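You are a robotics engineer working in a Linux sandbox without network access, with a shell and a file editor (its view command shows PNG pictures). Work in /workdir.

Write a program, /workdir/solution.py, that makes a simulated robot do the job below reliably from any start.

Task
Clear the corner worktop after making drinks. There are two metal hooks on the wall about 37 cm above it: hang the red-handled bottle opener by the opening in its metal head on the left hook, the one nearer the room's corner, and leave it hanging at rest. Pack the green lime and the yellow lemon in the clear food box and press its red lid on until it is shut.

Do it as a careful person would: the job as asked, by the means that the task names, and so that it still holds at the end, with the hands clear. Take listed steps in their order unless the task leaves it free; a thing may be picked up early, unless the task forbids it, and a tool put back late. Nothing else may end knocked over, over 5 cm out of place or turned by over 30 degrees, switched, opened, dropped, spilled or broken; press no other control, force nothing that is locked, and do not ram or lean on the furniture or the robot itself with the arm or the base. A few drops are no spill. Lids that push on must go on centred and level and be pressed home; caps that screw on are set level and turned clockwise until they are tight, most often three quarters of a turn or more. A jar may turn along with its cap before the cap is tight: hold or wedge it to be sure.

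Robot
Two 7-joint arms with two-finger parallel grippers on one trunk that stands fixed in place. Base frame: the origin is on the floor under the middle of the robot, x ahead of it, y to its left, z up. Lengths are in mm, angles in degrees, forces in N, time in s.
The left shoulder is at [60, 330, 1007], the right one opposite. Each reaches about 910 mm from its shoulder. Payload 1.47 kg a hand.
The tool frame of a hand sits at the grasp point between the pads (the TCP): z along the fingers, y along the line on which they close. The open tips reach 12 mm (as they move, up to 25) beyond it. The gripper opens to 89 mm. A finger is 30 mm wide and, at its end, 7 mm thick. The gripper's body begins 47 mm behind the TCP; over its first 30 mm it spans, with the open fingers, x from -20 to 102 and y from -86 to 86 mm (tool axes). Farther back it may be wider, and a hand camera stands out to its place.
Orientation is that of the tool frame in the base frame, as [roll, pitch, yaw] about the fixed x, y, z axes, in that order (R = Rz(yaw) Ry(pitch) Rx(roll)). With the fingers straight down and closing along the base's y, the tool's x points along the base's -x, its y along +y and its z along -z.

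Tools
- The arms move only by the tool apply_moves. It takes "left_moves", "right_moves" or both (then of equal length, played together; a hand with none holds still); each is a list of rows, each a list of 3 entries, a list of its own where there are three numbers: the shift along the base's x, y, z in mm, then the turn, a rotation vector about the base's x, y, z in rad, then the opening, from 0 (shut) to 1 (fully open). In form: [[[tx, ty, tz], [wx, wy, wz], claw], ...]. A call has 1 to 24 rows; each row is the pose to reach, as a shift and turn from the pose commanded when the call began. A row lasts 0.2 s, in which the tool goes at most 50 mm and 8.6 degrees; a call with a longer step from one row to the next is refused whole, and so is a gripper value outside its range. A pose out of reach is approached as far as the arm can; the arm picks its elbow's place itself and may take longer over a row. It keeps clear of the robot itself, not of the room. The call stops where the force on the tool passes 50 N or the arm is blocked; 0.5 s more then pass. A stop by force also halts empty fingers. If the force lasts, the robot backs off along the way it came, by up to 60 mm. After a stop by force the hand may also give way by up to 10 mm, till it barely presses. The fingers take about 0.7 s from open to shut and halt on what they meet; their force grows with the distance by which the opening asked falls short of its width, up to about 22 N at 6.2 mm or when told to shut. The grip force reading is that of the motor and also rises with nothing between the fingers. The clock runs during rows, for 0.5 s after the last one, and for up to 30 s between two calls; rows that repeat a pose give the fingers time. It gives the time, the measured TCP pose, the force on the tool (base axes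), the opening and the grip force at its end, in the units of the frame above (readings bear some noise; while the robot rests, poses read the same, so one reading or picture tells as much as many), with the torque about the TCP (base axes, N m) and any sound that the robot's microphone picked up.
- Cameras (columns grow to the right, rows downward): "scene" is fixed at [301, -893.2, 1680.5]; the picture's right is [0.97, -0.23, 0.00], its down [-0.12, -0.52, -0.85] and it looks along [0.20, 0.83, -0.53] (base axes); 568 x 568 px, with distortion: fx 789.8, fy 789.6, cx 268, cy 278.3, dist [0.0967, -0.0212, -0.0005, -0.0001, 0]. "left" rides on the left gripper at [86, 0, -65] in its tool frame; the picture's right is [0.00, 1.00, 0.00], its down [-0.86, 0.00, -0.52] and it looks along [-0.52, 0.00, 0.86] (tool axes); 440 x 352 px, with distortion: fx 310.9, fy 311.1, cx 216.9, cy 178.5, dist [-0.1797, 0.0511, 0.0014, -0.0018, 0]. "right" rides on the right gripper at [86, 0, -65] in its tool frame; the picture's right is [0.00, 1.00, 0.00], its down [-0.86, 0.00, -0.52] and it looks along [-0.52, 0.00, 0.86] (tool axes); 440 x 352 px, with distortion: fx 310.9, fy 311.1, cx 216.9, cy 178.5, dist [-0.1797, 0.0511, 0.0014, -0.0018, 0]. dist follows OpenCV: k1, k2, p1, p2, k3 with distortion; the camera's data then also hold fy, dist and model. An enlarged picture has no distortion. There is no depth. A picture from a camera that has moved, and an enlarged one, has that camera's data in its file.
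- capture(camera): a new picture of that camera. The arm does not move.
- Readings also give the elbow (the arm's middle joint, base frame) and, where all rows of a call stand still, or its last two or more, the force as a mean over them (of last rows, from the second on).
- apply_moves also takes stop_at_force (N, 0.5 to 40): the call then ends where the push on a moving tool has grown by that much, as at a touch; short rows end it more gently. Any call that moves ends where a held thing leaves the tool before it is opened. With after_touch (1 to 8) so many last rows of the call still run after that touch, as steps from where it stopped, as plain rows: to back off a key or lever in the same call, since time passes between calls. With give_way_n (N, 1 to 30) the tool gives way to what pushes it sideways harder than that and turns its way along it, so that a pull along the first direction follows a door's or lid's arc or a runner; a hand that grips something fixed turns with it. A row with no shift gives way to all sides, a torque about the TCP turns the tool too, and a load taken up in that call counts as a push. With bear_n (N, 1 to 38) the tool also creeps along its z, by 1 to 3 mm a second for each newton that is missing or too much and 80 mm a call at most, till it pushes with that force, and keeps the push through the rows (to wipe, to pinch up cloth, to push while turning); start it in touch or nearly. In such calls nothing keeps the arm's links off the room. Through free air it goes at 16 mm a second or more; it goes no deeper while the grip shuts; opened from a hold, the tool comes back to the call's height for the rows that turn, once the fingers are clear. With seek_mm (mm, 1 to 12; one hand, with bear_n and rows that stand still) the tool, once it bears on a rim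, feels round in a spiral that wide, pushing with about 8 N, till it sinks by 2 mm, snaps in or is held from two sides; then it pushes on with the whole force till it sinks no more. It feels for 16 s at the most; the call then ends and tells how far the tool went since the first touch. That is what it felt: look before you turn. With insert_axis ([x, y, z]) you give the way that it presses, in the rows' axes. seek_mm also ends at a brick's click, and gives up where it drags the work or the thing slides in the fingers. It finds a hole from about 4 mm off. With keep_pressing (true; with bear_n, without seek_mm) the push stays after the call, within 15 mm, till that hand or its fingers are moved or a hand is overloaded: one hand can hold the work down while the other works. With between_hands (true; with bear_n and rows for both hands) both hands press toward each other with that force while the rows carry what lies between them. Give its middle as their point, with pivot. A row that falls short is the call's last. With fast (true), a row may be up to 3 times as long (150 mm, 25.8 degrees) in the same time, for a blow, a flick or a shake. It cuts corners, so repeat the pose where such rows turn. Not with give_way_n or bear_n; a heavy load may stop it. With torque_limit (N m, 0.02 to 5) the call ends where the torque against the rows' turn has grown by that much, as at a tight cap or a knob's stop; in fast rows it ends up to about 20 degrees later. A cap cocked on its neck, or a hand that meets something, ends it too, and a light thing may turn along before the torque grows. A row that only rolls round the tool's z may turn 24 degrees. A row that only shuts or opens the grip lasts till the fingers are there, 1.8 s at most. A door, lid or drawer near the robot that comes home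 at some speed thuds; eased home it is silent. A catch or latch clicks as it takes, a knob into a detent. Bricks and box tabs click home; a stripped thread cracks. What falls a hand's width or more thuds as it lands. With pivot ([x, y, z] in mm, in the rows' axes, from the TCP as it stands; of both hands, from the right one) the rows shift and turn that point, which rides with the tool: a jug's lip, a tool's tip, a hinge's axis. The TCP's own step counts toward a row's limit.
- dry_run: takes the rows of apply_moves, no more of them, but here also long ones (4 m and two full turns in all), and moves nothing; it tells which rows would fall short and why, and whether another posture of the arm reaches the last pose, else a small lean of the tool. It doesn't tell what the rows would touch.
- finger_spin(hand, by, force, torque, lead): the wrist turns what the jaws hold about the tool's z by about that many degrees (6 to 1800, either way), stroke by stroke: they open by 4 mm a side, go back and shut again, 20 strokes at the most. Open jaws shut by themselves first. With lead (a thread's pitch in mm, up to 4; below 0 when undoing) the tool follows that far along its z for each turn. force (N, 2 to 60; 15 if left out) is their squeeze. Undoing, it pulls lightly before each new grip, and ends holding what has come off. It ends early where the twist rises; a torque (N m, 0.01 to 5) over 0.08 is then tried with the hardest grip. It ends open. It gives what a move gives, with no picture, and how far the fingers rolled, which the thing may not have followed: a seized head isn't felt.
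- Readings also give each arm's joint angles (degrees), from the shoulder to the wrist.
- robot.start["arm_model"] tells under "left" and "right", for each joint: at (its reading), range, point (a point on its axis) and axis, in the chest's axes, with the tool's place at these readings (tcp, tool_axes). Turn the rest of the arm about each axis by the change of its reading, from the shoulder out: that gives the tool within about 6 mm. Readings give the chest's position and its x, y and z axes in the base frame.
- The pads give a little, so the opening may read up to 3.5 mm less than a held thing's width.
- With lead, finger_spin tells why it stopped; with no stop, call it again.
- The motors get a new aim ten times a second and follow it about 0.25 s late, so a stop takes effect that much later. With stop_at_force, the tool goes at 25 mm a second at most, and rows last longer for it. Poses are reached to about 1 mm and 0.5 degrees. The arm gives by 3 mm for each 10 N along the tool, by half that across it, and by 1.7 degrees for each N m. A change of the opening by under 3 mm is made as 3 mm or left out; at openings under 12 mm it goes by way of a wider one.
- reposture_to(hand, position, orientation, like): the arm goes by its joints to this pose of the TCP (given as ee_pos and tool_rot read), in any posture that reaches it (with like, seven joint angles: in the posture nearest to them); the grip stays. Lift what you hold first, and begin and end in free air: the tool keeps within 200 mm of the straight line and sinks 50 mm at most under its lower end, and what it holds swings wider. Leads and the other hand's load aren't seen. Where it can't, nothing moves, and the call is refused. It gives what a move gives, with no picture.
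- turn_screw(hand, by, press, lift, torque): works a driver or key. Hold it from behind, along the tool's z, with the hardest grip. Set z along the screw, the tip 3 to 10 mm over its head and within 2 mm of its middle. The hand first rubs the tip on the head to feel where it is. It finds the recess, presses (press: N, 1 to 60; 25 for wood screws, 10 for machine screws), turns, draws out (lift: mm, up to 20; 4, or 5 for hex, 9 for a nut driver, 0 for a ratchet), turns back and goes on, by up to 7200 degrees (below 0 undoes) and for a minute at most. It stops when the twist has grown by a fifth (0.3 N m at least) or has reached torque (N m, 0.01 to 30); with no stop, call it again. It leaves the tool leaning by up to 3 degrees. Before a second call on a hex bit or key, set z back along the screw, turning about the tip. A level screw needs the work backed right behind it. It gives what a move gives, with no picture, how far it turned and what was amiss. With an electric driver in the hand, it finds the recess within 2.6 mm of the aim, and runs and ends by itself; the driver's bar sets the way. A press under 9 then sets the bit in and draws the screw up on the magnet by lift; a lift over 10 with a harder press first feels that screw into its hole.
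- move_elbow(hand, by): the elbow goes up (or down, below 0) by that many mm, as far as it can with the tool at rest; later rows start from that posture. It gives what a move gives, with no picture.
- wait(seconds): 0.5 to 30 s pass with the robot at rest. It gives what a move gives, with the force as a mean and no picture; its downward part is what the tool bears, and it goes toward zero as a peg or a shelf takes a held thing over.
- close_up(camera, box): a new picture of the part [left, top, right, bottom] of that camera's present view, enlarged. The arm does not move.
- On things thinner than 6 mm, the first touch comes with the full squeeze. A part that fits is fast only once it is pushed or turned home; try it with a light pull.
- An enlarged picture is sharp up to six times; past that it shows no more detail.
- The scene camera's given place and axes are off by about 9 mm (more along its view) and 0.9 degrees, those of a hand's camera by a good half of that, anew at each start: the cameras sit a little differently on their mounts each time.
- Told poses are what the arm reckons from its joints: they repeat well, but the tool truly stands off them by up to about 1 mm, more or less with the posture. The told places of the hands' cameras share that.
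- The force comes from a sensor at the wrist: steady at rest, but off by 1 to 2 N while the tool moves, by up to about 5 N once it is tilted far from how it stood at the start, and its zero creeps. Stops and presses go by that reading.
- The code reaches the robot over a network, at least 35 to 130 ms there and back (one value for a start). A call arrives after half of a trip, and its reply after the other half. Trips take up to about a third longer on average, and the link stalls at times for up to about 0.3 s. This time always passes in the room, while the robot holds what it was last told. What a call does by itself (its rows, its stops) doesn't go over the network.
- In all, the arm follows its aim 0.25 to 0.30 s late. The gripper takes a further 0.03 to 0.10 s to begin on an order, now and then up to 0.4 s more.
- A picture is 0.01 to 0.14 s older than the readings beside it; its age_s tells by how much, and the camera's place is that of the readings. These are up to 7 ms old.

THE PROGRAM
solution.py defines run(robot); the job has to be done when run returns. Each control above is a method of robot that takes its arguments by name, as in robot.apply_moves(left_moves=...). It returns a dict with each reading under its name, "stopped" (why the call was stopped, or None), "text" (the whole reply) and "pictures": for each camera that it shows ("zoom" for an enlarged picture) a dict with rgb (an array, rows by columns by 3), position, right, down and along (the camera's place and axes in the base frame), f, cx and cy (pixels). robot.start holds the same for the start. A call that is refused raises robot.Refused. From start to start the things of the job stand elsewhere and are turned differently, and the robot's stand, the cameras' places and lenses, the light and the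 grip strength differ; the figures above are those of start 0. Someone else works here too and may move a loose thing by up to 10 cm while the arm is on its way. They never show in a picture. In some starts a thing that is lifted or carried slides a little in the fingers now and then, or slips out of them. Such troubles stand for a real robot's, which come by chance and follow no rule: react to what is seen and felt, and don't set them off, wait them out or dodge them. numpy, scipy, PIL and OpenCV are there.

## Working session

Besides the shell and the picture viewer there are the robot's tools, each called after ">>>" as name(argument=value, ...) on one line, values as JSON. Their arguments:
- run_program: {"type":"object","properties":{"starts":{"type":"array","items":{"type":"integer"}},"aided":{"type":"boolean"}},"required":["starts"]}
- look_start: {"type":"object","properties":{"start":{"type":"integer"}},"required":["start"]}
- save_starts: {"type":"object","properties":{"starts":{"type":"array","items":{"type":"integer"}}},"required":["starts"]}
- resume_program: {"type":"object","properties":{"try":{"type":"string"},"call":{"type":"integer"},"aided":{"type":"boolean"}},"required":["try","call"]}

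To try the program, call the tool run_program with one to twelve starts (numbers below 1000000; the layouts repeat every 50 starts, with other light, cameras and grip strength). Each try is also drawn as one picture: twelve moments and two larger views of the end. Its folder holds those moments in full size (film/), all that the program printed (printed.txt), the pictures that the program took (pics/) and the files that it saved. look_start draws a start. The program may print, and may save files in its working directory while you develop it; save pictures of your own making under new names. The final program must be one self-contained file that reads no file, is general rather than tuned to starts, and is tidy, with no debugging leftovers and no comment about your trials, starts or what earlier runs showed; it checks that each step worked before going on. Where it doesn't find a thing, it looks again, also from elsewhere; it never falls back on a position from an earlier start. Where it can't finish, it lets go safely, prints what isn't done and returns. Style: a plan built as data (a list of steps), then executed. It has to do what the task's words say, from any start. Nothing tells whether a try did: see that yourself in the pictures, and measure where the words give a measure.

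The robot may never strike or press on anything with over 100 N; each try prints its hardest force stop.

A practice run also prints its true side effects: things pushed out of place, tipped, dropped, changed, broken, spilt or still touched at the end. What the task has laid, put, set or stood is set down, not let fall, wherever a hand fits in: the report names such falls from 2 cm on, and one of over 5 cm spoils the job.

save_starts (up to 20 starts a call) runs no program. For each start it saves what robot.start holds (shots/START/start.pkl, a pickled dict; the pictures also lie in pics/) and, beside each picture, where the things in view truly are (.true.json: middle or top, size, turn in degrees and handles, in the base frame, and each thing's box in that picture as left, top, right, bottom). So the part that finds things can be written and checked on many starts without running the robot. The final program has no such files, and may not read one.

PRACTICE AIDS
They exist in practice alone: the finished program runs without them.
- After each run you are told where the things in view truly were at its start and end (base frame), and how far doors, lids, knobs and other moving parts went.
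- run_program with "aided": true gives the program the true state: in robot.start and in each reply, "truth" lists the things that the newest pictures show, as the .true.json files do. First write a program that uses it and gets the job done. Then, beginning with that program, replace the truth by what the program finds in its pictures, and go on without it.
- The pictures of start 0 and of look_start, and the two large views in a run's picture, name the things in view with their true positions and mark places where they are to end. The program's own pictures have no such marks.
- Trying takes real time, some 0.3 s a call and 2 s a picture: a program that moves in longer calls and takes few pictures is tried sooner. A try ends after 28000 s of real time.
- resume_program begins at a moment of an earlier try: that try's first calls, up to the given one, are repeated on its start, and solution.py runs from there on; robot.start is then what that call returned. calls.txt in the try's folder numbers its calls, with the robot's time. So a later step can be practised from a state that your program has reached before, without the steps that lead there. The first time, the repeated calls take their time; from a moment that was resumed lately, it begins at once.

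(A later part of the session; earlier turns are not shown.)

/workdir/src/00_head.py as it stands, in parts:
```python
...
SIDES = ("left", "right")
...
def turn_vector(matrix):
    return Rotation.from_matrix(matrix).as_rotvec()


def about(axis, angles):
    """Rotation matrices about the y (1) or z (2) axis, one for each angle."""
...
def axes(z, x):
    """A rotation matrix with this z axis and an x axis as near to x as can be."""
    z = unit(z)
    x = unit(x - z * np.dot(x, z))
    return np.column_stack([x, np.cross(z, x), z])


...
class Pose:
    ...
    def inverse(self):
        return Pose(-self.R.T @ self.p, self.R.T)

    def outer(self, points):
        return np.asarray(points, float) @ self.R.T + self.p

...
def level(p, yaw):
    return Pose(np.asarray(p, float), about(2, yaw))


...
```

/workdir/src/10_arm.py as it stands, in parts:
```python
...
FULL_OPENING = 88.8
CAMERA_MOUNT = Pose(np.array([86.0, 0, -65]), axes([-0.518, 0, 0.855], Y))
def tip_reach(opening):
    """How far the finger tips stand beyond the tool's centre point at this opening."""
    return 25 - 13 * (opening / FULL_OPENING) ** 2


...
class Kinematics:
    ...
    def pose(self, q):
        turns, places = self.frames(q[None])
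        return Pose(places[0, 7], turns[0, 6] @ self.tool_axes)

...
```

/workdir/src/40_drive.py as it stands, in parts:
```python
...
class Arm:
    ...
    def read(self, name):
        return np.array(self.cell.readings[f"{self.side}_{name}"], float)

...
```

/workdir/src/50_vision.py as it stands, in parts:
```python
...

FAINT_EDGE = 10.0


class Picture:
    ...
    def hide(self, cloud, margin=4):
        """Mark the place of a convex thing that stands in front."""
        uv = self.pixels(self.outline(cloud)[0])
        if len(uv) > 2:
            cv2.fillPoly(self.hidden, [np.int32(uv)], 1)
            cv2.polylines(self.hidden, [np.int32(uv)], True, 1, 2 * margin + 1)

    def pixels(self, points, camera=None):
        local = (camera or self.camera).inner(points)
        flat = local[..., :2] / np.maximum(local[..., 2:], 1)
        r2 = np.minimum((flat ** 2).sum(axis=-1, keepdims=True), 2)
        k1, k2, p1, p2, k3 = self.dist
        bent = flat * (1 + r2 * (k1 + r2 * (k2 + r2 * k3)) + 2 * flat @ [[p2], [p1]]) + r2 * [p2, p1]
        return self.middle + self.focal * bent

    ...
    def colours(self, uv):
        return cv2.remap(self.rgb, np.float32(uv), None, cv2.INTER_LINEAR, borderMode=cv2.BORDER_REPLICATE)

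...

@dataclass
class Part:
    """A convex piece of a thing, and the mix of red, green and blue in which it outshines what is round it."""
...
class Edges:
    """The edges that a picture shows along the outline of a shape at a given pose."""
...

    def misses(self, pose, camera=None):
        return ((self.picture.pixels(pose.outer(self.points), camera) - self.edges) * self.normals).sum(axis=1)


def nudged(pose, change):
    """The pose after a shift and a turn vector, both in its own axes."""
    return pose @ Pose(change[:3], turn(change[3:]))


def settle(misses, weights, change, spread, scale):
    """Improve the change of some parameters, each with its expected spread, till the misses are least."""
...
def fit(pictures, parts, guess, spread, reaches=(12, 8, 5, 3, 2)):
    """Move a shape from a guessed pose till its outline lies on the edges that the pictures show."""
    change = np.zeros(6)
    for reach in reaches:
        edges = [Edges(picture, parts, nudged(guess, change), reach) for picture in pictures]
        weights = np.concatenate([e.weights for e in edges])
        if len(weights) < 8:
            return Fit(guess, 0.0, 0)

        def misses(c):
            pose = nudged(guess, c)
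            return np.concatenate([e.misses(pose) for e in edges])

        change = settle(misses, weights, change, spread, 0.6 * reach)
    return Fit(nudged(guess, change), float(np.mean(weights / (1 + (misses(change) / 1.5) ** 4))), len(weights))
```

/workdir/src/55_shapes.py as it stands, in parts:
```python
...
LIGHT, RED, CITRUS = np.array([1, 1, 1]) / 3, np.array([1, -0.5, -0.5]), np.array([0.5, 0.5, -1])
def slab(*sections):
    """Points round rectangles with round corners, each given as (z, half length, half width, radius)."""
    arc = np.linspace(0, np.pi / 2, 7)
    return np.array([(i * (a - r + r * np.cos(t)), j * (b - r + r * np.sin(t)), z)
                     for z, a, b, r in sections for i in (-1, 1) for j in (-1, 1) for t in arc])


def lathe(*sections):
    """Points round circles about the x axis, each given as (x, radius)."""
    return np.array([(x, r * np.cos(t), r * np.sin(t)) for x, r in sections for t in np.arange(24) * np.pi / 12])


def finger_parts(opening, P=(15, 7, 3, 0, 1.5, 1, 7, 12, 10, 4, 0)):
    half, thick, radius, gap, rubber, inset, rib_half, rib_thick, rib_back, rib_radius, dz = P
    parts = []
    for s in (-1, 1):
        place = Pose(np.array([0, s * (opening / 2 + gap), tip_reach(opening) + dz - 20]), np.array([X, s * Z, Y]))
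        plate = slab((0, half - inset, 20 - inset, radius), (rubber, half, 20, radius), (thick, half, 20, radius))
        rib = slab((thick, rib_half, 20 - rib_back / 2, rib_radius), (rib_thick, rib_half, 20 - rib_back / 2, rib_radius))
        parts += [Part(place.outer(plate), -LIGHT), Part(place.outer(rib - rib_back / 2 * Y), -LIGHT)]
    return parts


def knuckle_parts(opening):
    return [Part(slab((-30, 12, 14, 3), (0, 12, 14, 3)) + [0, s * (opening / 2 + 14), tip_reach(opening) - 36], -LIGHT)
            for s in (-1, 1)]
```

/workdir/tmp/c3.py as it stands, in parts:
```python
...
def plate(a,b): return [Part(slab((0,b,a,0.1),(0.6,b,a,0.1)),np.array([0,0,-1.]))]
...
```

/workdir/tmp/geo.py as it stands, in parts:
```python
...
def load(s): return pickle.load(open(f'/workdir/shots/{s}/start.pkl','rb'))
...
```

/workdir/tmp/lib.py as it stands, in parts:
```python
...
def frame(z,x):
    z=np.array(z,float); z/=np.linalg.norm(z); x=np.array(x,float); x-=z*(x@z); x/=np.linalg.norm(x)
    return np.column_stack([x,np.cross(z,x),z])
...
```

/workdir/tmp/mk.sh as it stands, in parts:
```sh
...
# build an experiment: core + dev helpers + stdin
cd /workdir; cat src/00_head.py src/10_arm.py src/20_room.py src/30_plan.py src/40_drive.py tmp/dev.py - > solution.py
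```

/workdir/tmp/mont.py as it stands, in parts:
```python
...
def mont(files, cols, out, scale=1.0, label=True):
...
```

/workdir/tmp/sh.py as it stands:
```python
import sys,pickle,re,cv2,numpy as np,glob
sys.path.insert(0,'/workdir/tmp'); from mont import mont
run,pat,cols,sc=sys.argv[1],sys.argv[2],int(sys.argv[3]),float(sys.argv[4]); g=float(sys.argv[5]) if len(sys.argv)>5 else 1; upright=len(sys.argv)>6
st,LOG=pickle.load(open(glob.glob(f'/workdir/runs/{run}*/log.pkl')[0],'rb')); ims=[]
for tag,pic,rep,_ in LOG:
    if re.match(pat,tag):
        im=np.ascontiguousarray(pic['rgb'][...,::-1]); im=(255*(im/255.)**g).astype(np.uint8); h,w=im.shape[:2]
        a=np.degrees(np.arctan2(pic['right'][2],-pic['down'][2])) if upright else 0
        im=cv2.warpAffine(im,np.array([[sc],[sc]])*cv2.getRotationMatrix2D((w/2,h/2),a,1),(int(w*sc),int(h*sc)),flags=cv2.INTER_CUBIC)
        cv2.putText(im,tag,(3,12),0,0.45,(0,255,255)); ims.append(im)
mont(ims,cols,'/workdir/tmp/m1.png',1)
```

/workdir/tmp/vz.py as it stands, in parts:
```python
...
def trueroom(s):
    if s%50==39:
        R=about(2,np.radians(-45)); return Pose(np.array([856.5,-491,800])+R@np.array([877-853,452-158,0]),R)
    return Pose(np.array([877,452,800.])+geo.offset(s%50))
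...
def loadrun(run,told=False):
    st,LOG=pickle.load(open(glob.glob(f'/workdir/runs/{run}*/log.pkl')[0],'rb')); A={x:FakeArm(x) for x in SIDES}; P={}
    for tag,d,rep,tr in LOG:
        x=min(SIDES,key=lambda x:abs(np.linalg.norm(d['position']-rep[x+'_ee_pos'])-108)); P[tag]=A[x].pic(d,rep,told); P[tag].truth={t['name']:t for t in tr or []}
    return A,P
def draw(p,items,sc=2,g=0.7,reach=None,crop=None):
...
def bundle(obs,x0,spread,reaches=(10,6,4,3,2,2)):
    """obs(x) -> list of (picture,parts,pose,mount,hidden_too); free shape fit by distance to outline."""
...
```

View /workdir/tmp/m1.png

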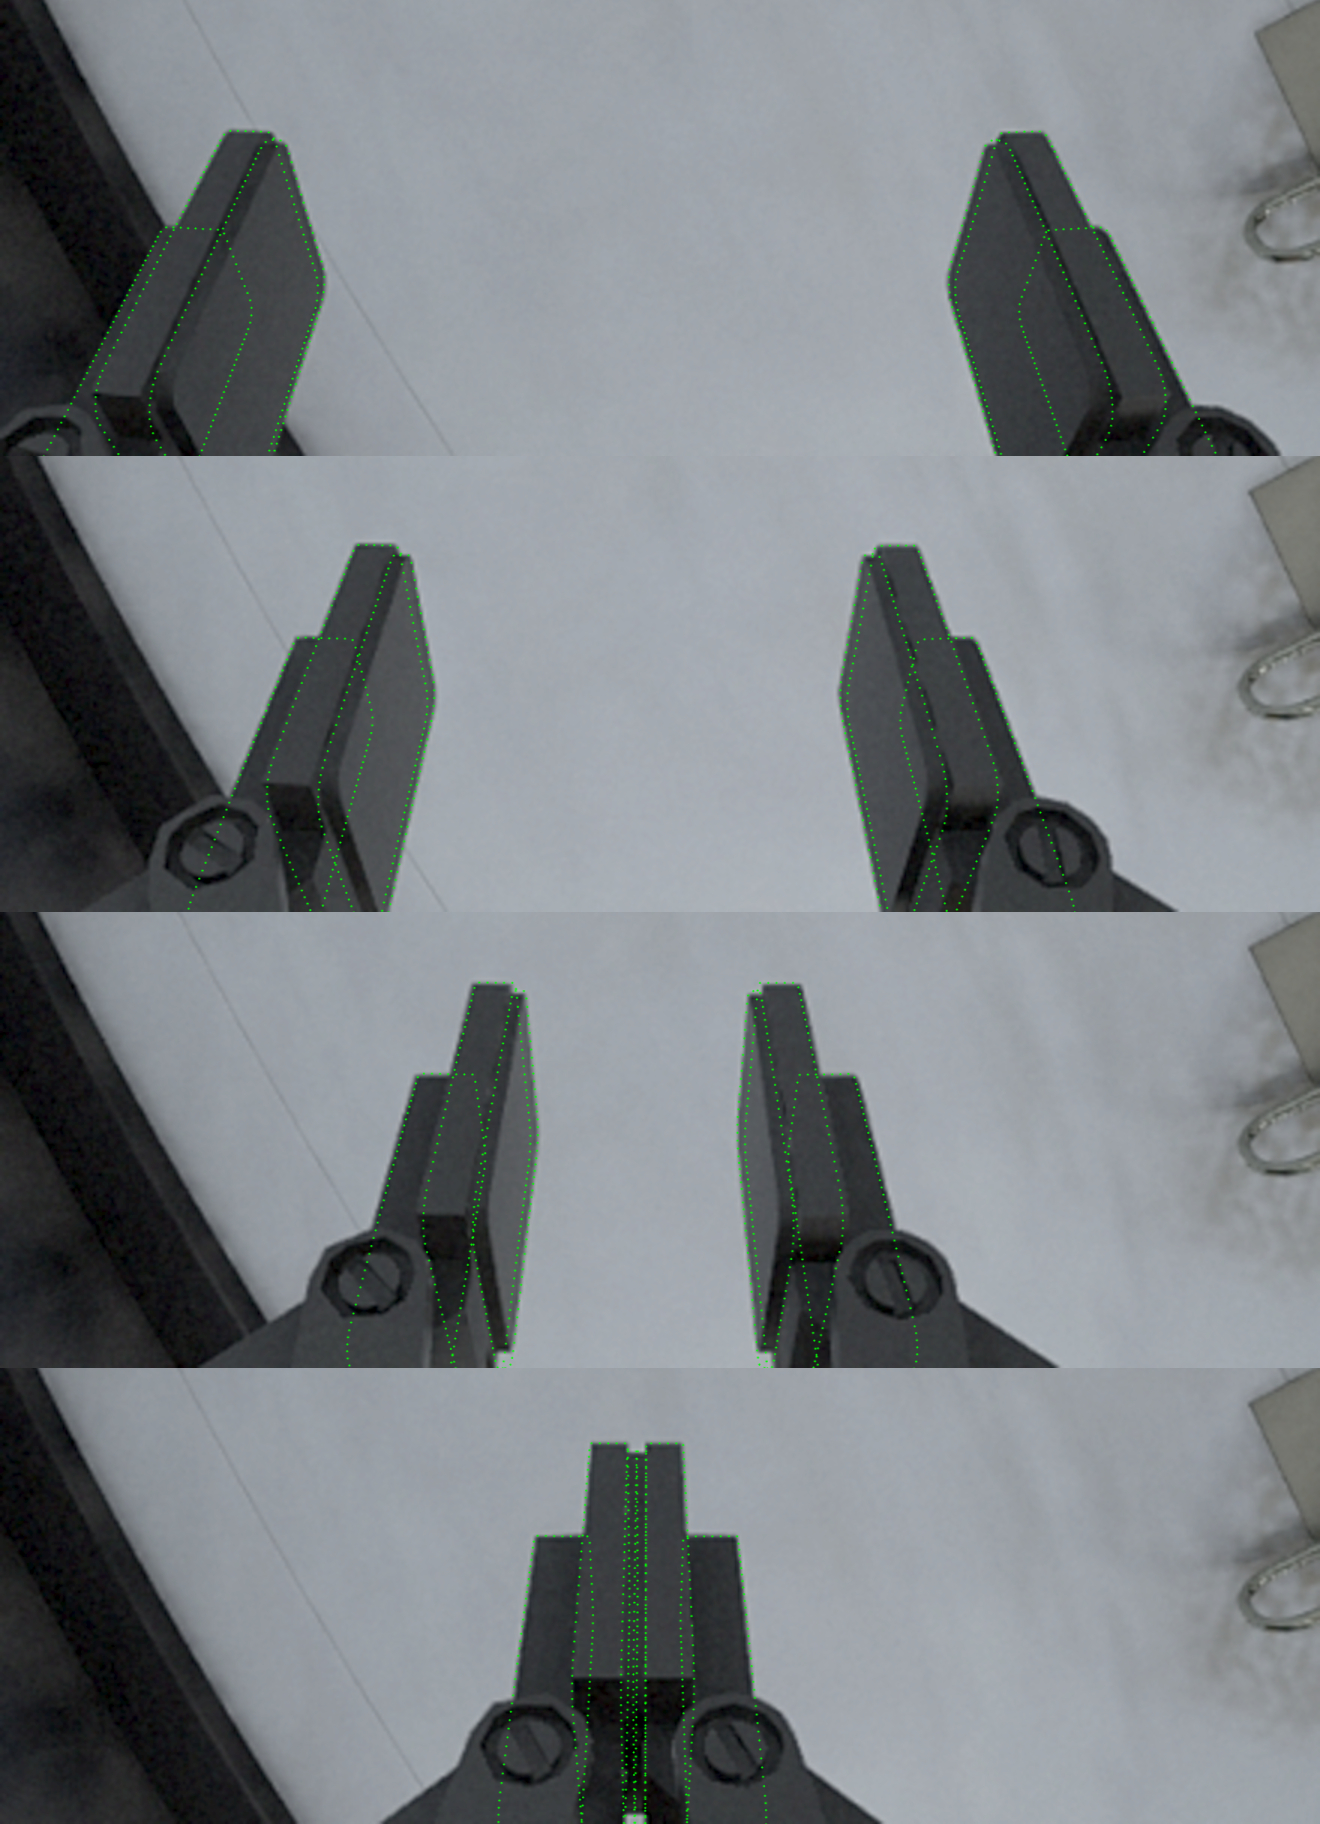

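```bash
cd /workdir && python - <<'E'
import re
s=open('src/10_arm.py').read()
s=s.replace("return 25 - 13 * (opening / FULL_OPENING) ** 2","return np.sqrt(52 ** 2 - (opening / 2 - 10) ** 2) - 27")
open('src/10_arm.py','w').write(s)
E
cd tmp && cat > c4.py <<'E'
from vz import *
from c3 import plate
def fingers(o,P):
    gap,pad,thick,rib,half,rad,phalf,prad,pback,rhalf,rback,rrad,t0,L,c=P; tip=t0-L+np.sqrt(L*L-(o/2-c)**2)
    parts=[]
    for s in (-1,1):
        place=Pose(np.array([0,s*o/2,tip-20]),np.array([X,s*Z,Y]))
        for (y0,y1,h,back,r) in ((gap,pad,phalf,pback,prad),(pad,thick,half,0,rad),(thick,rib,rhalf,rback,rrad)):
            parts.append(Part(place.outer(slab((y0,h,20,r),(y1,h,20,r))-back*Y),-LIGHT))
    return parts
x0=pickle.load(open('fing.pkl','rb')); S=(18,7,10,13,24); R={s:loadrun(f'020_start{s}') for s in S}
F0=list(x0[:12])+[25,52,10]; FS=[1,1,1,2,1,1,1,1,1,3,3,1,1,5,3]
def obs(x):
    out=[]
    for i,s in enumerate(S):
        A,P=R[s]; v=x[15+9*i:24+9*i]; m=nudged(CAMERA_MOUNT,v[:6])
        for t in ('leftf88','leftf60','leftf30','leftf0'):
            p=P[t]; out.append((p,fingers(p.opening,x[:15]),p.tool,m,lambda pts,o=p.opening:pts[:,2]>tip_reach(o)-22))
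        out+=[(P[t],plate(43.45,25.8),Pose(trueroom(s).outer(v[6:9]),axes(-X,Z)),m,lambda pts:0.3) for t in P if t.startswith('plate')]
    return out
x=bundle(obs,F0+list(x0[15:]),FS+[3,3,3,.006,.006,.006,3,3,3]*5,(3,2,2)); print(x[:15])
for i,s in enumerate(S): v=x[15+9*i:24+9*i]; print(s,v[:3],np.degrees(v[3:6]),v[6:])
pickle.dump(x,open('fing2.pkl','wb'))
E
time python c4.py
```

```text
median miss [0.12 0.21 0.12 0.23 0.08 0.26 0.49 0.17 0.28 0.17 0.14 0.15 0.21 0.19 0.19 0.78 0.4  0.27 0.29 0.22 0.28 0.24 0.13 0.21 0.21 0.19 0.11 0.45 0.4  0.32 0.08 0.23 0.16
 0.25 0.15 0.45 0.27 0.59 0.6  0.93 1.03 0.57 0.98 0.37 0.38 0.11 0.14 0.31 0.39 0.2  0.14 0.29 0.13 0.9  0.57 0.17]
[-0.    1.19  6.   12.77 16.75  3.84 15.11  4.26 -0.33  9.02  9.65  3.13 24.64 53.91  9.57]
18 [  1.2   -2.25 -10.49] [ 0.49  0.36 -0.12] [  -5.52 -292.39  422.61]
7 [-2.16 -1.05 -0.64] [-0.22  0.19 -0.06] [  -5.71 -293.94  421.56]
10 [ 3.04 -2.29  2.2 ] [0.36 0.42 0.4 ] [  -5.72 -294.53  422.07]
13 [-7.44  5.41 12.32] [ 0.28 -0.32  0.75] [  -4.11 -296.03  421.81]
24 [ 1.73  5.52 -1.41] [ 0.28  0.1  -0.54] [  -4.65 -294.34  420.97]
real	0m52.864s
user	0m51.982s
sys	0m0.608s
```

```bash
cd /workdir && python - <<'E'
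s=open('src/10_arm.py').read()
s=s.replace("np.sqrt(52 ** 2 - (opening / 2 - 10) ** 2) - 27","np.sqrt(53.9 ** 2 - (opening / 2 - 9.6) ** 2) - 29.26")
open('src/10_arm.py','w').write(s)
s=open('src/55_shapes.py').read()
i=s.index('def finger_parts'); j=s.index('def knuckle_parts')
s=s[:i]+'''def finger_parts(opening):
    """The pad, the plate and the rib of each finger, in the tool frame."""
    layers = ((0, 1.2, 15.1, -0.3, 4.3), (1.2, 6, 16.75, 0, 3.85), (6, 12.8, 9, 9.65, 3.1))
    places = [Pose(np.array([0, s * opening / 2, tip_reach(opening) - 20]), np.array([X, s * Z, Y])) for s in (-1, 1)]
    return [Part(place.outer(slab((inner, half, 20, radius), (outer, half, 20, radius)) - back * Y), -LIGHT)
            for place in places for inner, outer, half, back, radius in layers]


'''+s[j:]+'''

def measure_mount(pictures):
    """Where the camera sits on the hand, told by the outline of the fingers before a light wall."""
    def tip_edges(mount, reach):
        pictures[0].arm.mount = mount
        found = [Edges(p, finger_parts(p.opening), p.tool, reach, hidden_too=True) for p in pictures]
        for edges in found:
            edges.keep(edges.points[:, 2] > tip_reach(edges.picture.opening) - 22)
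        return found

    def contrast(shift):
        total = 0
        for e in outlines:
            uv = e.picture.pixels(e.picture.tool.outer(e.points), e.picture.tool @ nudged(CAMERA_MOUNT, shift))
            inside, outside = e.picture.colours(np.array([uv - 4 * e.normals, uv + 4 * e.normals])) @ LIGHT
            total += np.mean((outside - inside) / (outside + inside + 10))
        return total

    def misses(c):
        return np.concatenate([e.misses(e.picture.tool, e.picture.tool @ nudged(CAMERA_MOUNT, c)) for e in outlines])

    outlines = tip_edges(CAMERA_MOUNT, 2)
    grid = np.mgrid[-14:15:2, -14:15:2, -24:25:4].reshape(3, -1).T
    change = max((np.append(shift, np.zeros(3)) for shift in grid), key=contrast)
    for reach in (6, 4, 2, 2):
        outlines = tip_edges(nudged(CAMERA_MOUNT, change), reach)
        weights = np.concatenate([e.weights for e in outlines])
        change = settle(misses, weights, change, MOUNT_SPREAD, 0.6 * reach)
    return Fit(nudged(CAMERA_MOUNT, change), support(misses(change), weights), len(weights))
'''
open('src/55_shapes.py','w').write(s)
s=open('src/50_vision.py').read()
s=s.replace("FAINT_EDGE = 10.0\n","FAINT_EDGE = 10.0\nMOUNT_SPREAD = np.array([4, 4, 7, 0.006, 0.006, 0.006])\n")
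s=s.replace('''    def misses(self, pose, camera=None):''','''    def keep(self, which):
        self.points, self.normals, self.edges, self.weights = (
            column[which] for column in (self.points, self.normals, self.edges, self.weights))

    def misses(self, pose, camera=None):''')
s=s.replace('''@dataclass
class Fit:''','''def support(misses, weights):
    return float(np.mean(weights / (1 + (misses / 1.5) ** 4)))


@dataclass
class Fit:''')
s=s.replace("float(np.mean(weights / (1 + (misses(change) / 1.5) ** 4))), len","support(misses(change), weights), len")
open('src/50_vision.py','w').write(s)
E
cd tmp && cat > c5.py <<'E'
from vz import *
x=pickle.load(open('fing2.pkl','rb')); out={}
for i,s in enumerate((18,7,10,13,24)):
    A,P=loadrun(f'020_start{s}'); v=x[15+9*i:24+9*i]; print(s,'joint',v[:3],np.degrees(v[3:6]))
    for side in SIDES:
      for os in ((88,60,30),(88,30),(88,)):
        t=time.time(); f=measure_mount([P[f'{side}f{o}'] for o in os]); d=CAMERA_MOUNT.inverse()@f.pose
        e=(nudged(CAMERA_MOUNT,v[:6])@f.pose.inverse()).outer([0,0,60])-[0,0,60]
        print('   ',side,os,d.p,np.degrees(turn_vector(d.R)),'sup %.2f n %d t %.1f'%(f.support,f.count,time.time()-t),e if side=='left' else '')
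        if len(os)==3: out[s,side]=(f.pose.p,f.pose.R)
    m=nudged(CAMERA_MOUNT,v[:6]); out[s,'left']=(m.p,m.R)
pickle.dump(out,open('mounts3.pkl','wb'))
E
python c5.py
```

```text
18 joint [  1.2   -2.25 -10.49] [ 0.49  0.36 -0.12]
    left (88, 60, 30) [  1.42  -3.21 -10.15] [ 0.    0.25 -0.13] sup 0.93 n 301 t 0.6 [0.48 0.07 0.01]
    left (88, 30) [  1.95  -3.2  -10.14] [ 0.01  0.05 -0.06] sup 0.89 n 192 t 0.4 [0.47 0.12 0.  ]
    left (88,) [  1.6   -3.08 -10.32] [ 0.09  0.18 -0.1 ] sup 0.87 n 88 t 0.2 [0.31 0.11 0.09]
    right (88, 60, 30) [ 0.03 -1.21  4.18] [-0.44  0.04  0.14] sup 0.96 n 346 t 0.7 
    right (88, 30) [-0.09 -1.09  4.07] [-0.35  0.08  0.12] sup 0.93 n 222 t 0.4 
    right (88,) [-0.02 -0.62  3.8 ] [-0.02  0.05  0.12] sup 1.00 n 105 t 0.2 
7 joint [-2.16 -1.05 -0.64] [-0.22  0.19 -0.06]
    left (88, 60, 30) [-1.95 -1.18 -0.59] [-0.29  0.1  -0.03] sup 0.90 n 329 t 0.7 [ 0.06  0.04 -0.  ]
    left (88, 30) [-1.81 -1.1  -0.67] [-0.22  0.04 -0.01] sup 0.85 n 210 t 0.4 [-0.04  0.05  0.01]
    left (88,) [-1.85 -0.75 -0.89] [ 0.    0.05 -0.01] sup 0.87 n 99 t 0.2 [-0.36  0.05  0.03]
    right (88, 60, 30) [ 0.13 -3.68 -6.05] [-0.3   0.16 -0.05] sup 0.96 n 308 t 0.6 
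    right (88, 30) [ 0.26 -3.58 -6.14] [-0.23  0.11 -0.03] sup 0.93 n 198 t 0.4 
    right (88,) [ 0.29 -3.2  -6.4 ] [-0.    0.1  -0.01] sup 1.00 n 92 t 0.2 
10 joint [ 3.04 -2.29  2.2 ] [0.36 0.42 0.4 ]
    left (88, 60, 30) [ 2.94 -2.85  2.4 ] [0.05 0.46 0.38] sup 0.88 n 343 t 0.7 [ 0.29 -0.01  0.  ]
    left (88, 30) [ 3.95 -2.79  2.56] [0.06 0.03 0.46] sup 0.82 n 220 t 0.4 [ 0.4   0.12 -0.08]
    left (88,) [ 3.1  -2.69  2.24] [0.16 0.38 0.39] sup 0.80 n 103 t 0.2 [0.11 0.04 0.06]
    right (88, 60, 30) [-3.95 -1.38  3.27] [-0.48  0.01  0.2 ] sup 0.95 n 342 t 0.7 
    right (88, 30) [-4.32 -1.32  3.25] [-0.44  0.17  0.14] sup 0.92 n 219 t 0.4 
    right (88,) [-3.98 -0.79  2.9 ] [-0.08  0.03  0.18] sup 1.00 n 103 t 0.2 
13 joint [-7.44  5.41 12.32] [ 0.28 -0.32  0.75]
    left (88, 60, 30) [-7.94  4.5  12.67] [-0.3  -0.08  0.69] sup 0.92 n 357 t 0.7 [ 0.56 -0.1   0.01]
    left (88, 30) [-9.01  4.58 12.81] [-0.26  0.42  0.56] sup 0.89 n 242 t 0.4 [ 0.57 -0.24 -0.07]
    left (88,) [-8.04  4.87 12.43] [-0.02 -0.03  0.65] sup 0.96 n 111 t 0.2 [ 0.16 -0.11  0.04]
    right (88, 60, 30) [ 0.1  -0.51  1.52] [-0.28 -0.34 -0.02] sup 0.95 n 336 t 0.7 
    right (88, 30) [-0.65 -0.49  1.48] [-0.26 -0.03 -0.13] sup 0.92 n 218 t 0.5 
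    right (88,) [-0.2  -0.04  1.19] [ 0.02 -0.22 -0.07] sup 1.00 n 100 t 0.2 
24 joint [ 1.73  5.52 -1.41] [ 0.28  0.1  -0.54]
    left (88, 60, 30) [ 1.66  4.66 -1.14] [-0.19  0.13 -0.51] sup 0.92 n 322 t 0.7 [ 0.46 -0.04 -0.01]
    left (88, 30) [ 2.21  4.66 -1.07] [-0.19 -0.1  -0.46] sup 0.89 n 203 t 0.5 [ 0.49  0.04 -0.06]
    left (88,) [ 1.79  4.93 -1.34] [-0.01  0.07 -0.49] sup 0.89 n 95 t 0.2 [0.19 0.01 0.05]
    right (88, 60, 30) [ 1.91 -0.32  8.36] [-0.37  0.05 -0.24] sup 0.94 n 363 t 0.7 
    right (88, 30) [ 2.04 -0.25  8.35] [-0.32 -0.01 -0.23] sup 0.90 n 231 t 0.5 
    right (88,) [1.94 0.23 8.09] [ 0.02  0.04 -0.23] sup 1.00 n 102 t 0.2 
```

```bash
cd /workdir/tmp && python - <<'E'
from vz import *
for run in ('014','016','017','018'):
    A,P=loadrun(run); print(run,[(t,p.arm.side[0],int(p.opening)) for t,p in P.items()])
A,P=loadrun('014'); f=measure_mount([P['hook0']]); d=CAMERA_MOUNT.inverse()@f.pose; print(d.p,f.support)
print(P['bott0'].truth)
E
python sh.py 014 '(z?bott|z?food[012])' 4 1.1 0.6
```

```text
014 [('lid0', 'r', 88), ('lidz0', 'r', 88), ('lid1', 'r', 88), ('lidz1', 'r', 88), ('lid2', 'r', 88), ('lidz2', 'r', 88), ('lid4', 'r', 88), ('lidz4', 'r', 88), ('lid5', 'r', 88), ('lidz5', 'r', 88), ('hook0', 'l', 88), ('hookz0', 'l', 88), ('hook1', 'l', 88), ('hookz1', 'l', 88), ('hook3', 'l', 88), ('hookz3', 'l', 88), ('hook4', 'l', 88), ('hookz4', 'l', 88), ('hook5', 'l', 88), ('hookz5', 'l', 88), ('food0', 'l', 88), ('foodz0', 'l', 88), ('food1', 'l', 88), ('foodz1', 'l', 88), ('food2', 'l', 88), ('foodz2', 'l', 88), ('food3', 'l', 88), ('foodz3', 'l', 88), ('bott0', 'l', 88), ('bottz0', 'l', 88), ('bott1', 'l', 88), ('bottz1', 'l', 88), ('bott2', 'l', 88), ('bottz2', 'l', 88)]
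016 [('lid0', 'r', 88), ('lidz0', 'r', 88), ('lid2', 'r', 88), ('lidz2', 'r', 88), ('lid3', 'r', 88), ('lidz3', 'r', 88), ('lid4', 'r', 88), ('lidz4', 'r', 88), ('end', 'r', 88)]
017 [('a', 'r', 23), ('az', 'l', 88), ('b', 'r', 12), ('bz', 'l', 88), ('c', 'r', 12), ('cz', 'l', 88), ('d', 'r', 12), ('dz', 'l', 88), ('e', 'r', 12)]
018 [('lid0', 'l', 88), ('lidz0', 'l', 88), ('lid1', 'l', 88), ('lidz1', 'l', 88), ('lid2', 'l', 88), ('lidz2', 'l', 88), ('lid3', 'l', 88), ('lidz3', 'l', 88), ('set', 'l', 88), ('free', 'l', 88), ('press3', 'l', 88), ('press5', 'l', 88), ('press8', 'l', 88), ('press10', 'l', 88), ('end', 'l', 88)]
[  1.5   -3.12 -10.36] 0.9993569648665201
{'bottle opener': {'name': 'bottle opener', 'centre': [518.0, 436.0, 812.0], 'size': [140.0, 41.0, 23.0], 'yaw': -162.0, 'tilt': 0, 'foot_top_z': [800.0, 823.0], 'handles': [[548.0, 445.0, 811.0]]}, 'left corner hook': {'name': 'left corner hook', 'top': [803.0, 208.0, 1172.0], 'size': [8.0, 26.0], 'yaw': -90.0}, 'lime': {'name': 'lime', 'centre': [370.0, 373.0, 823.0], 'size': [59.0, 48.0, 46.0], 'yaw': 5.0, 'tilt': 0, 'foot_top_z': [800.0, 846.0]}, 'food box': {'name': 'food box', 'centre': [386.0, 63.0, 830.0], 'size': [162.0, 90.0, 61.0], 'yaw': 173.0, 'tilt': 0, 'foot_top_z': [800.0, 861.0]}, 'lemon': {'name': 'lemon', 'centre': [671.0, 39.0, 828.0], 'size': [84.0, 58.0, 57.0], 'yaw': -2.0, 'tilt': 0, 'foot_top_z': [800.0, 857.0]}}
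```

View /workdir/tmp/m1.png

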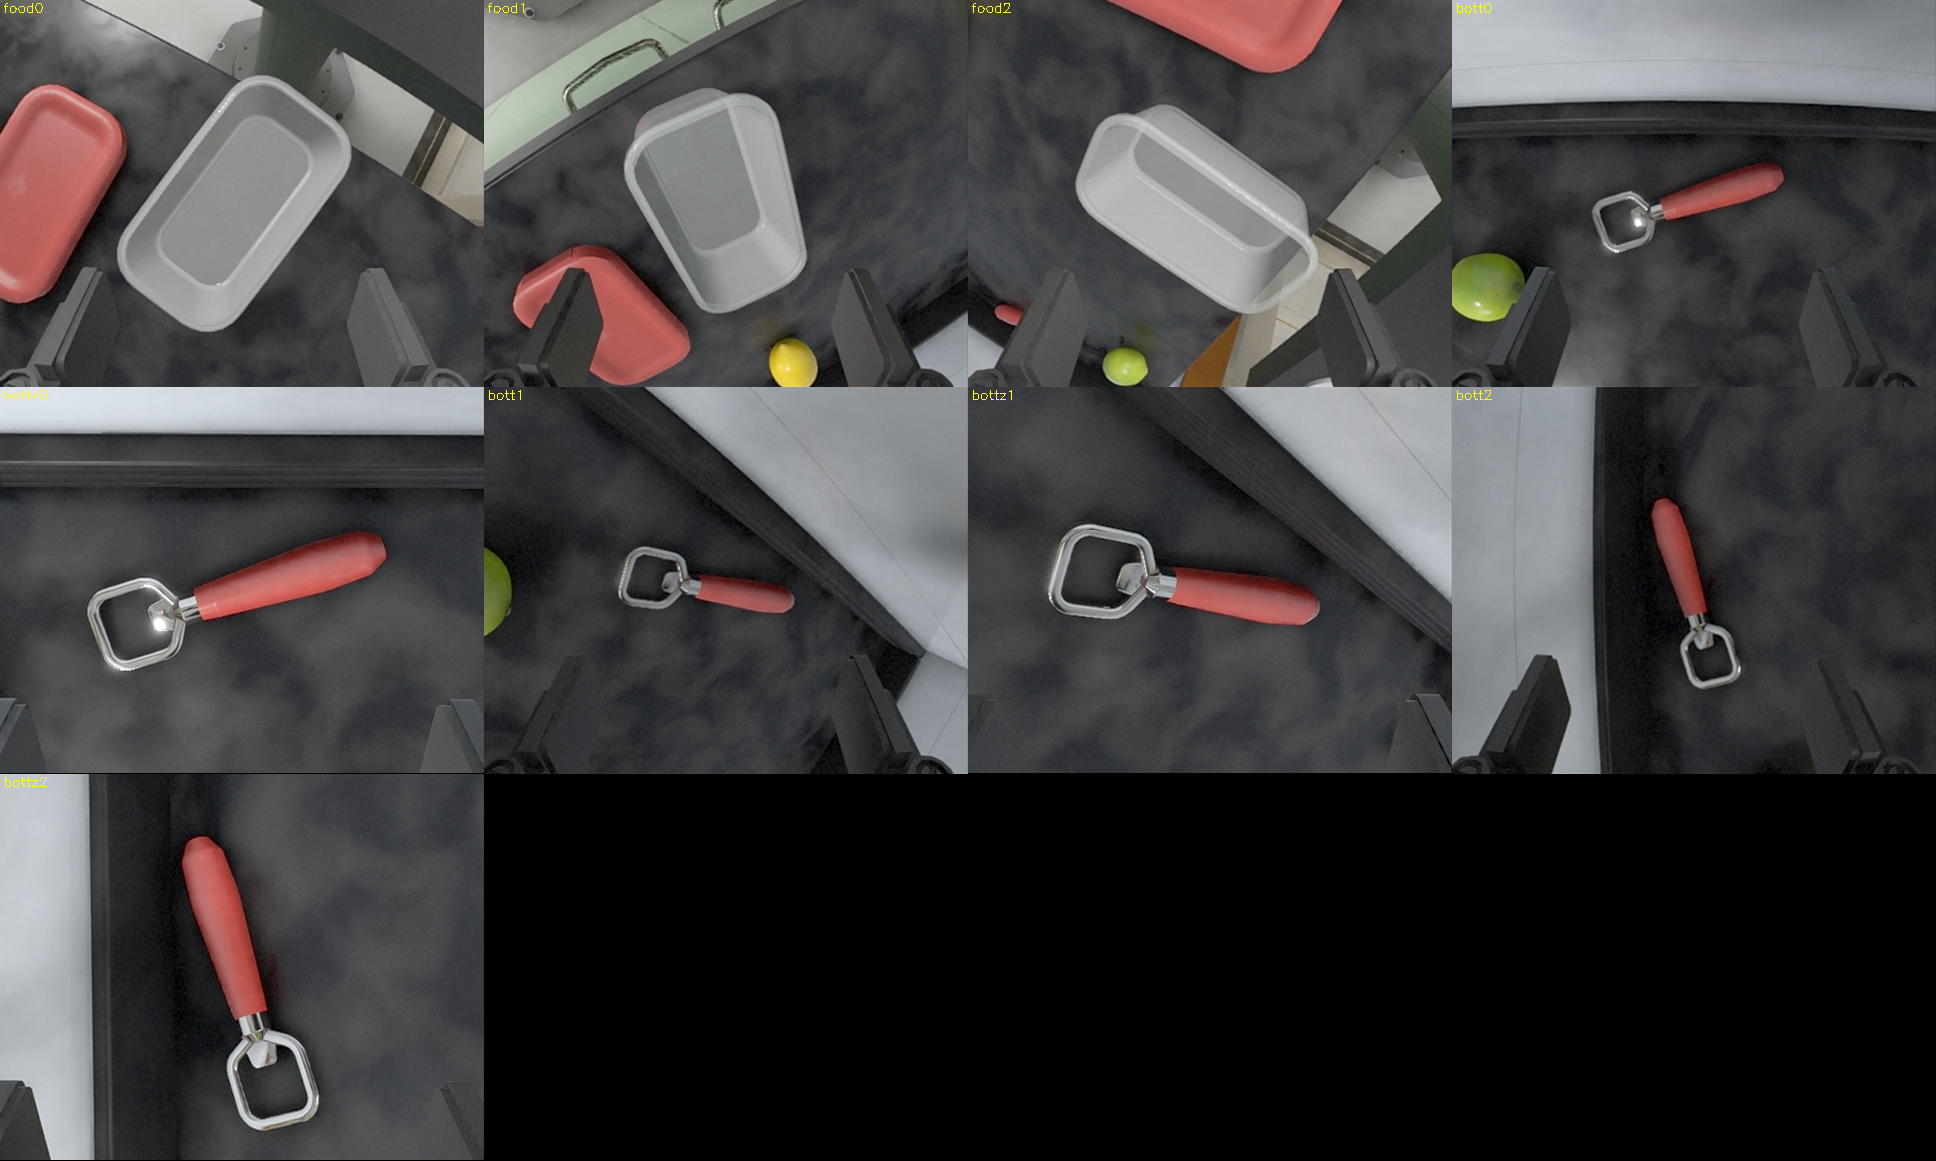

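```bash
cd /workdir/tmp && cat >> vz.py <<'E'
MOUNTS={k:Pose(*v) for k,v in pickle.load(open('/workdir/tmp/mounts3.pkl','rb')).items()}
def loadcal(run,s):
    A,P=loadrun(run)
    for x in SIDES: A[x].mount=MOUNTS[s,x]
    for p in P.values():
        p.hidden[:]=0
        for part in finger_parts(p.opening)+knuckle_parts(p.opening): p.hide(p.tool.outer(part.cloud))
    return A,P
E
cat > c6.py <<'E'
from vz import *
A,P=loadcal('014',18); ims=[]
def box(v):
    a,b,r,z0,z1,a1,b1,r1,a0,b0,r0,zb=v
    return [Part(slab((z0,a,b,r),(z1,a,b,r)),LIGHT),Part(slab((zb,a0,b0,r0),(z0,a1,b1,r1)),LIGHT)]
tags=['food0','food1','food2','food3','foodz0','foodz1','foodz2','foodz3']
def obs(x): return [(P[t],box(x[3:]),level([x[0],x[1],800],x[2]),P[t].arm.mount,False) for t in tags]
x=bundle(obs,[386,63,np.radians(173),81,45,20,56,60,77,41,17,66,32,14,0],[2,2,.02,1,1,4,2,1,3,3,3,5,5,5,1]); print('box',x[:2],np.degrees(x[2]),x[3:])
ims+=[draw(p,[(parts,pose)],1.5) for p,parts,pose,_,_ in obs(x)[4:7]]
def opener(v):
    xs=v[:5]; rs=v[5:10]; xe,xb,w,r,h,xn,wn=v[10:]
    ring=np.vstack([slab((z,15,w,r))+[xe-15,0,0] for z in (-h,h)]+[[(xb,s*w,z),(xn,s*wn,z)] for s in(-1,1) for z in(-h,h)])
    return [Part(lathe(*zip(xs,rs)),RED),Part(ring,LIGHT)]
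tags=['bott0','bott1','bott2','bottz0','bottz1','bottz2']
def obs(x): return [(P[t],opener(x[5:]),level(x[:3],x[3])@Pose(np.zeros(3),about(1,x[4])),P[t].arm.mount,False) for t in tags]
x=bundle(obs,[518,436,811.5,np.radians(-162),0,-70,-60,-45,-10,16,6,11,11.5,9.5,7,70,36,20,12,1,26,10],[.3,.3,2,.02,.03]+[3]*5+[2]*5+[2,3,2,3,1,3,3]); print('opener',x[:3],np.degrees(x[3:5]),x[5:10],x[10:15],x[15:])
ims+=[draw(p,[(parts,pose)],1.5) for p,parts,pose,_,_ in obs(x)[3:]]
mont(ims,3,'m1.png')
E
time python c6.py
```

```text
median miss [0.23 0.15 0.48 0.11 0.32 0.31 0.31 0.88]
box [386.41  62.99] 173.0192781788338 [80.35 44.73 25.52 56.1  60.08 71.95 42.83 17.61 70.99 34.34 18.52  1.19]
median miss [0.48 0.28 0.47 0.53 0.4  0.5 ]
opener [517.93 435.98 810.83] [-162.86    2.45] [-69.07 -60.88 -40.78 -10.04  17.83] [ 5.71 10.14 11.58  9.73  7.95] [68.5  36.56 18.58 11.36  2.98 28.69  8.42]
real	0m8.996s
user	0m8.978s
sys	0m0.103s
```

View /workdir/tmp/m1.png

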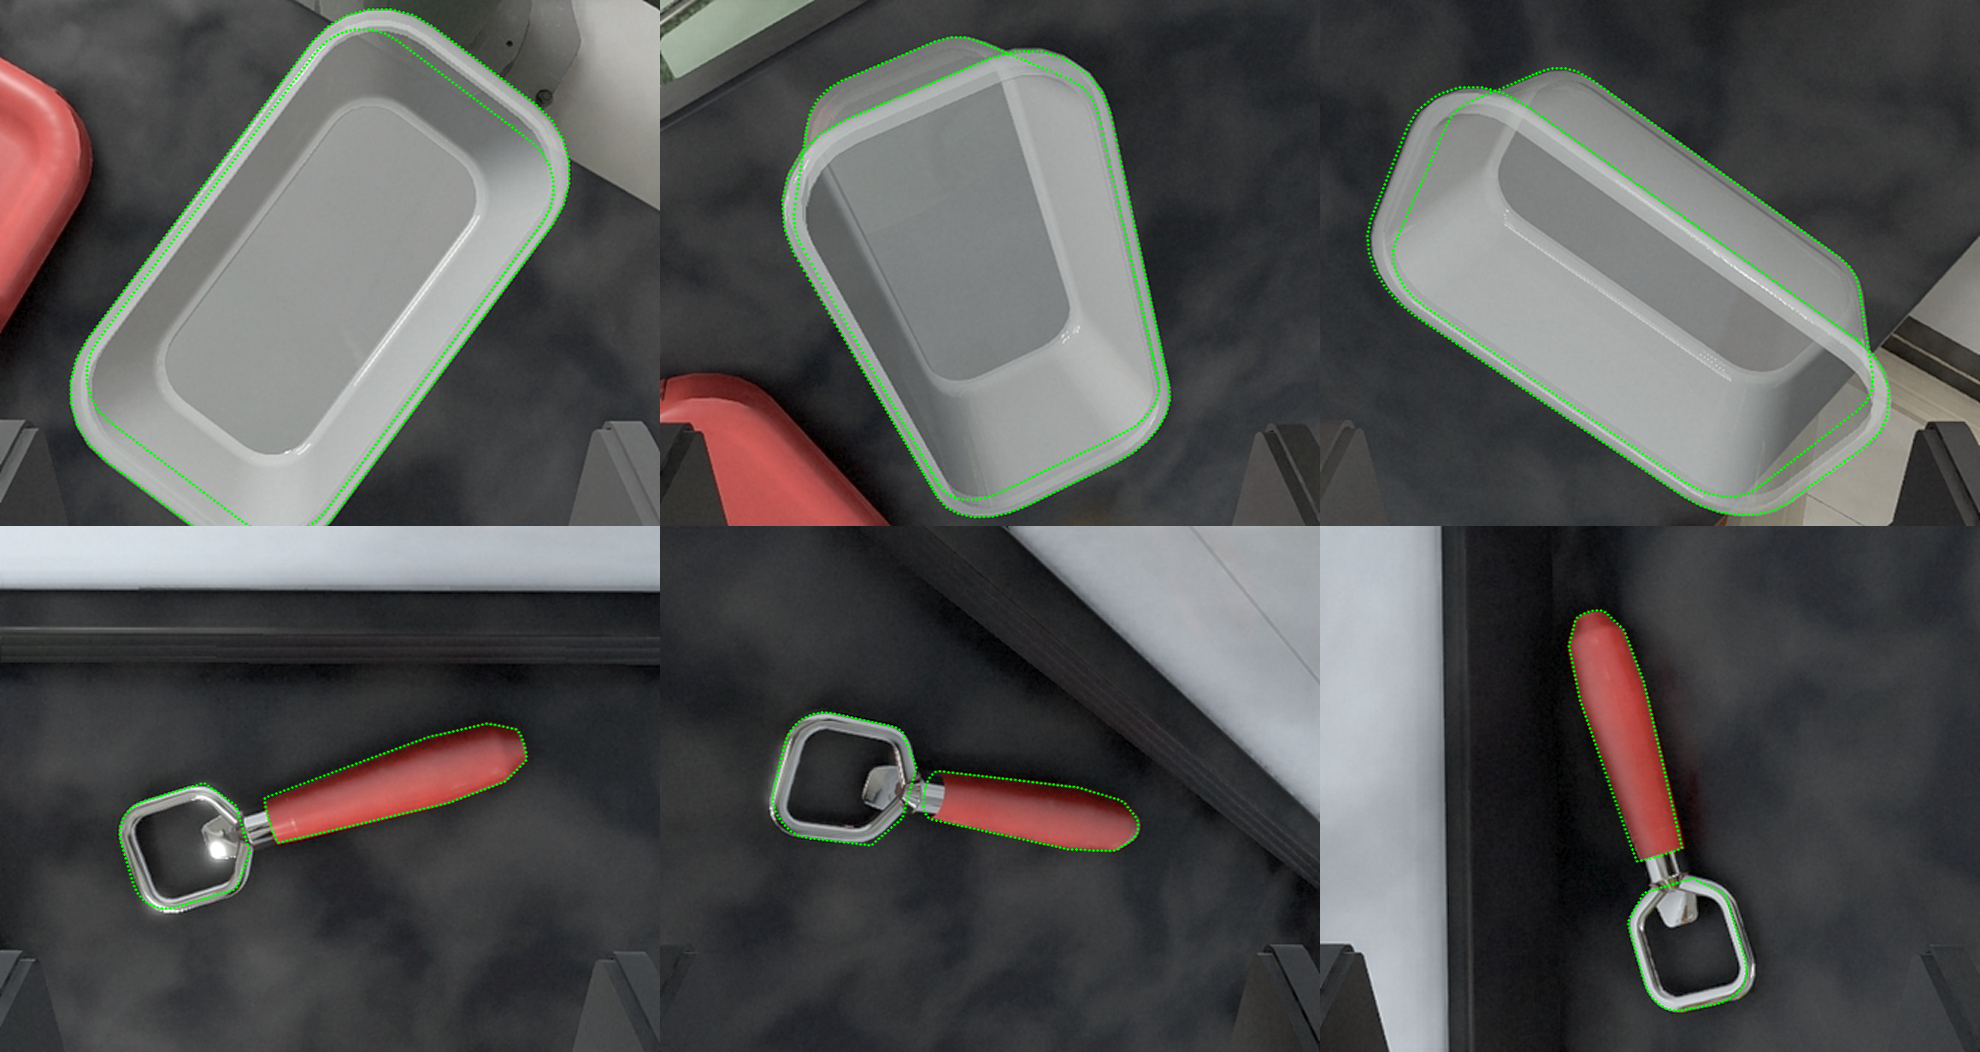

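```bash
cd /workdir/tmp && cat >> vz.py <<'E'
def rect(p,pose,xr,yr,sc=6,g=0.7,grid=10):
    xs=np.arange(xr[0],xr[1],1/sc); ys=np.arange(yr[1],yr[0],-1/sc); G=np.stack(np.broadcast_arrays(xs[None],ys[:,None],0.),-1)
    im=cv2.remap(np.ascontiguousarray(p.raw[...,::-1]),np.float32(p.pixels(pose.outer(G))),None,cv2.INTER_CUBIC); im=(255*(im/255.)**g).astype(np.uint8)
    for x in range(-200,500,grid):
        for y in range(-200,500,grid):
            u,v=int(round((x-xr[0])*sc)),int(round((yr[1]-y)*sc)); cv2.drawMarker(im,(u,v),(0,255,255) if x and y else (0,0,255),0,5)
        cv2.putText(im,str(x),(int((x-xr[0])*sc)-8,10),0,0.35,(0,255,0)); cv2.putText(im,str(x),(0,int((yr[1]-x)*sc)+3),0,0.35,(0,255,0))
    return im
E
python - <<'E'
from vz import *
A,P=loadcal('014',18); B=lambda z:level([386.4,63,800+z],np.radians(173))
ims=[rect(P['foodz0'],B(60),(-90,10),(-50,50)),rect(P['foodz0'],B(2),(-90,10),(-50,50)),rect(P['bottz0'],level([518,436,808.5],np.radians(-162)),(0,80),(-40,40),7.5)]
H=Pose(trueroom(18).outer([-5.5,-292.4,422.6]),np.column_stack([X,Z,-Y]))
ims+=[rect(P[t],H,(-50,10),(-65,10),8) for t in ('hookz1','hookz3')]+[rect(P['bottz1'],level([518,436,808.5],np.radians(-162)),(0,80),(-40,40),7.5)]
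mont(ims,3,'m1.png')
E
```

```text
(no output)
```

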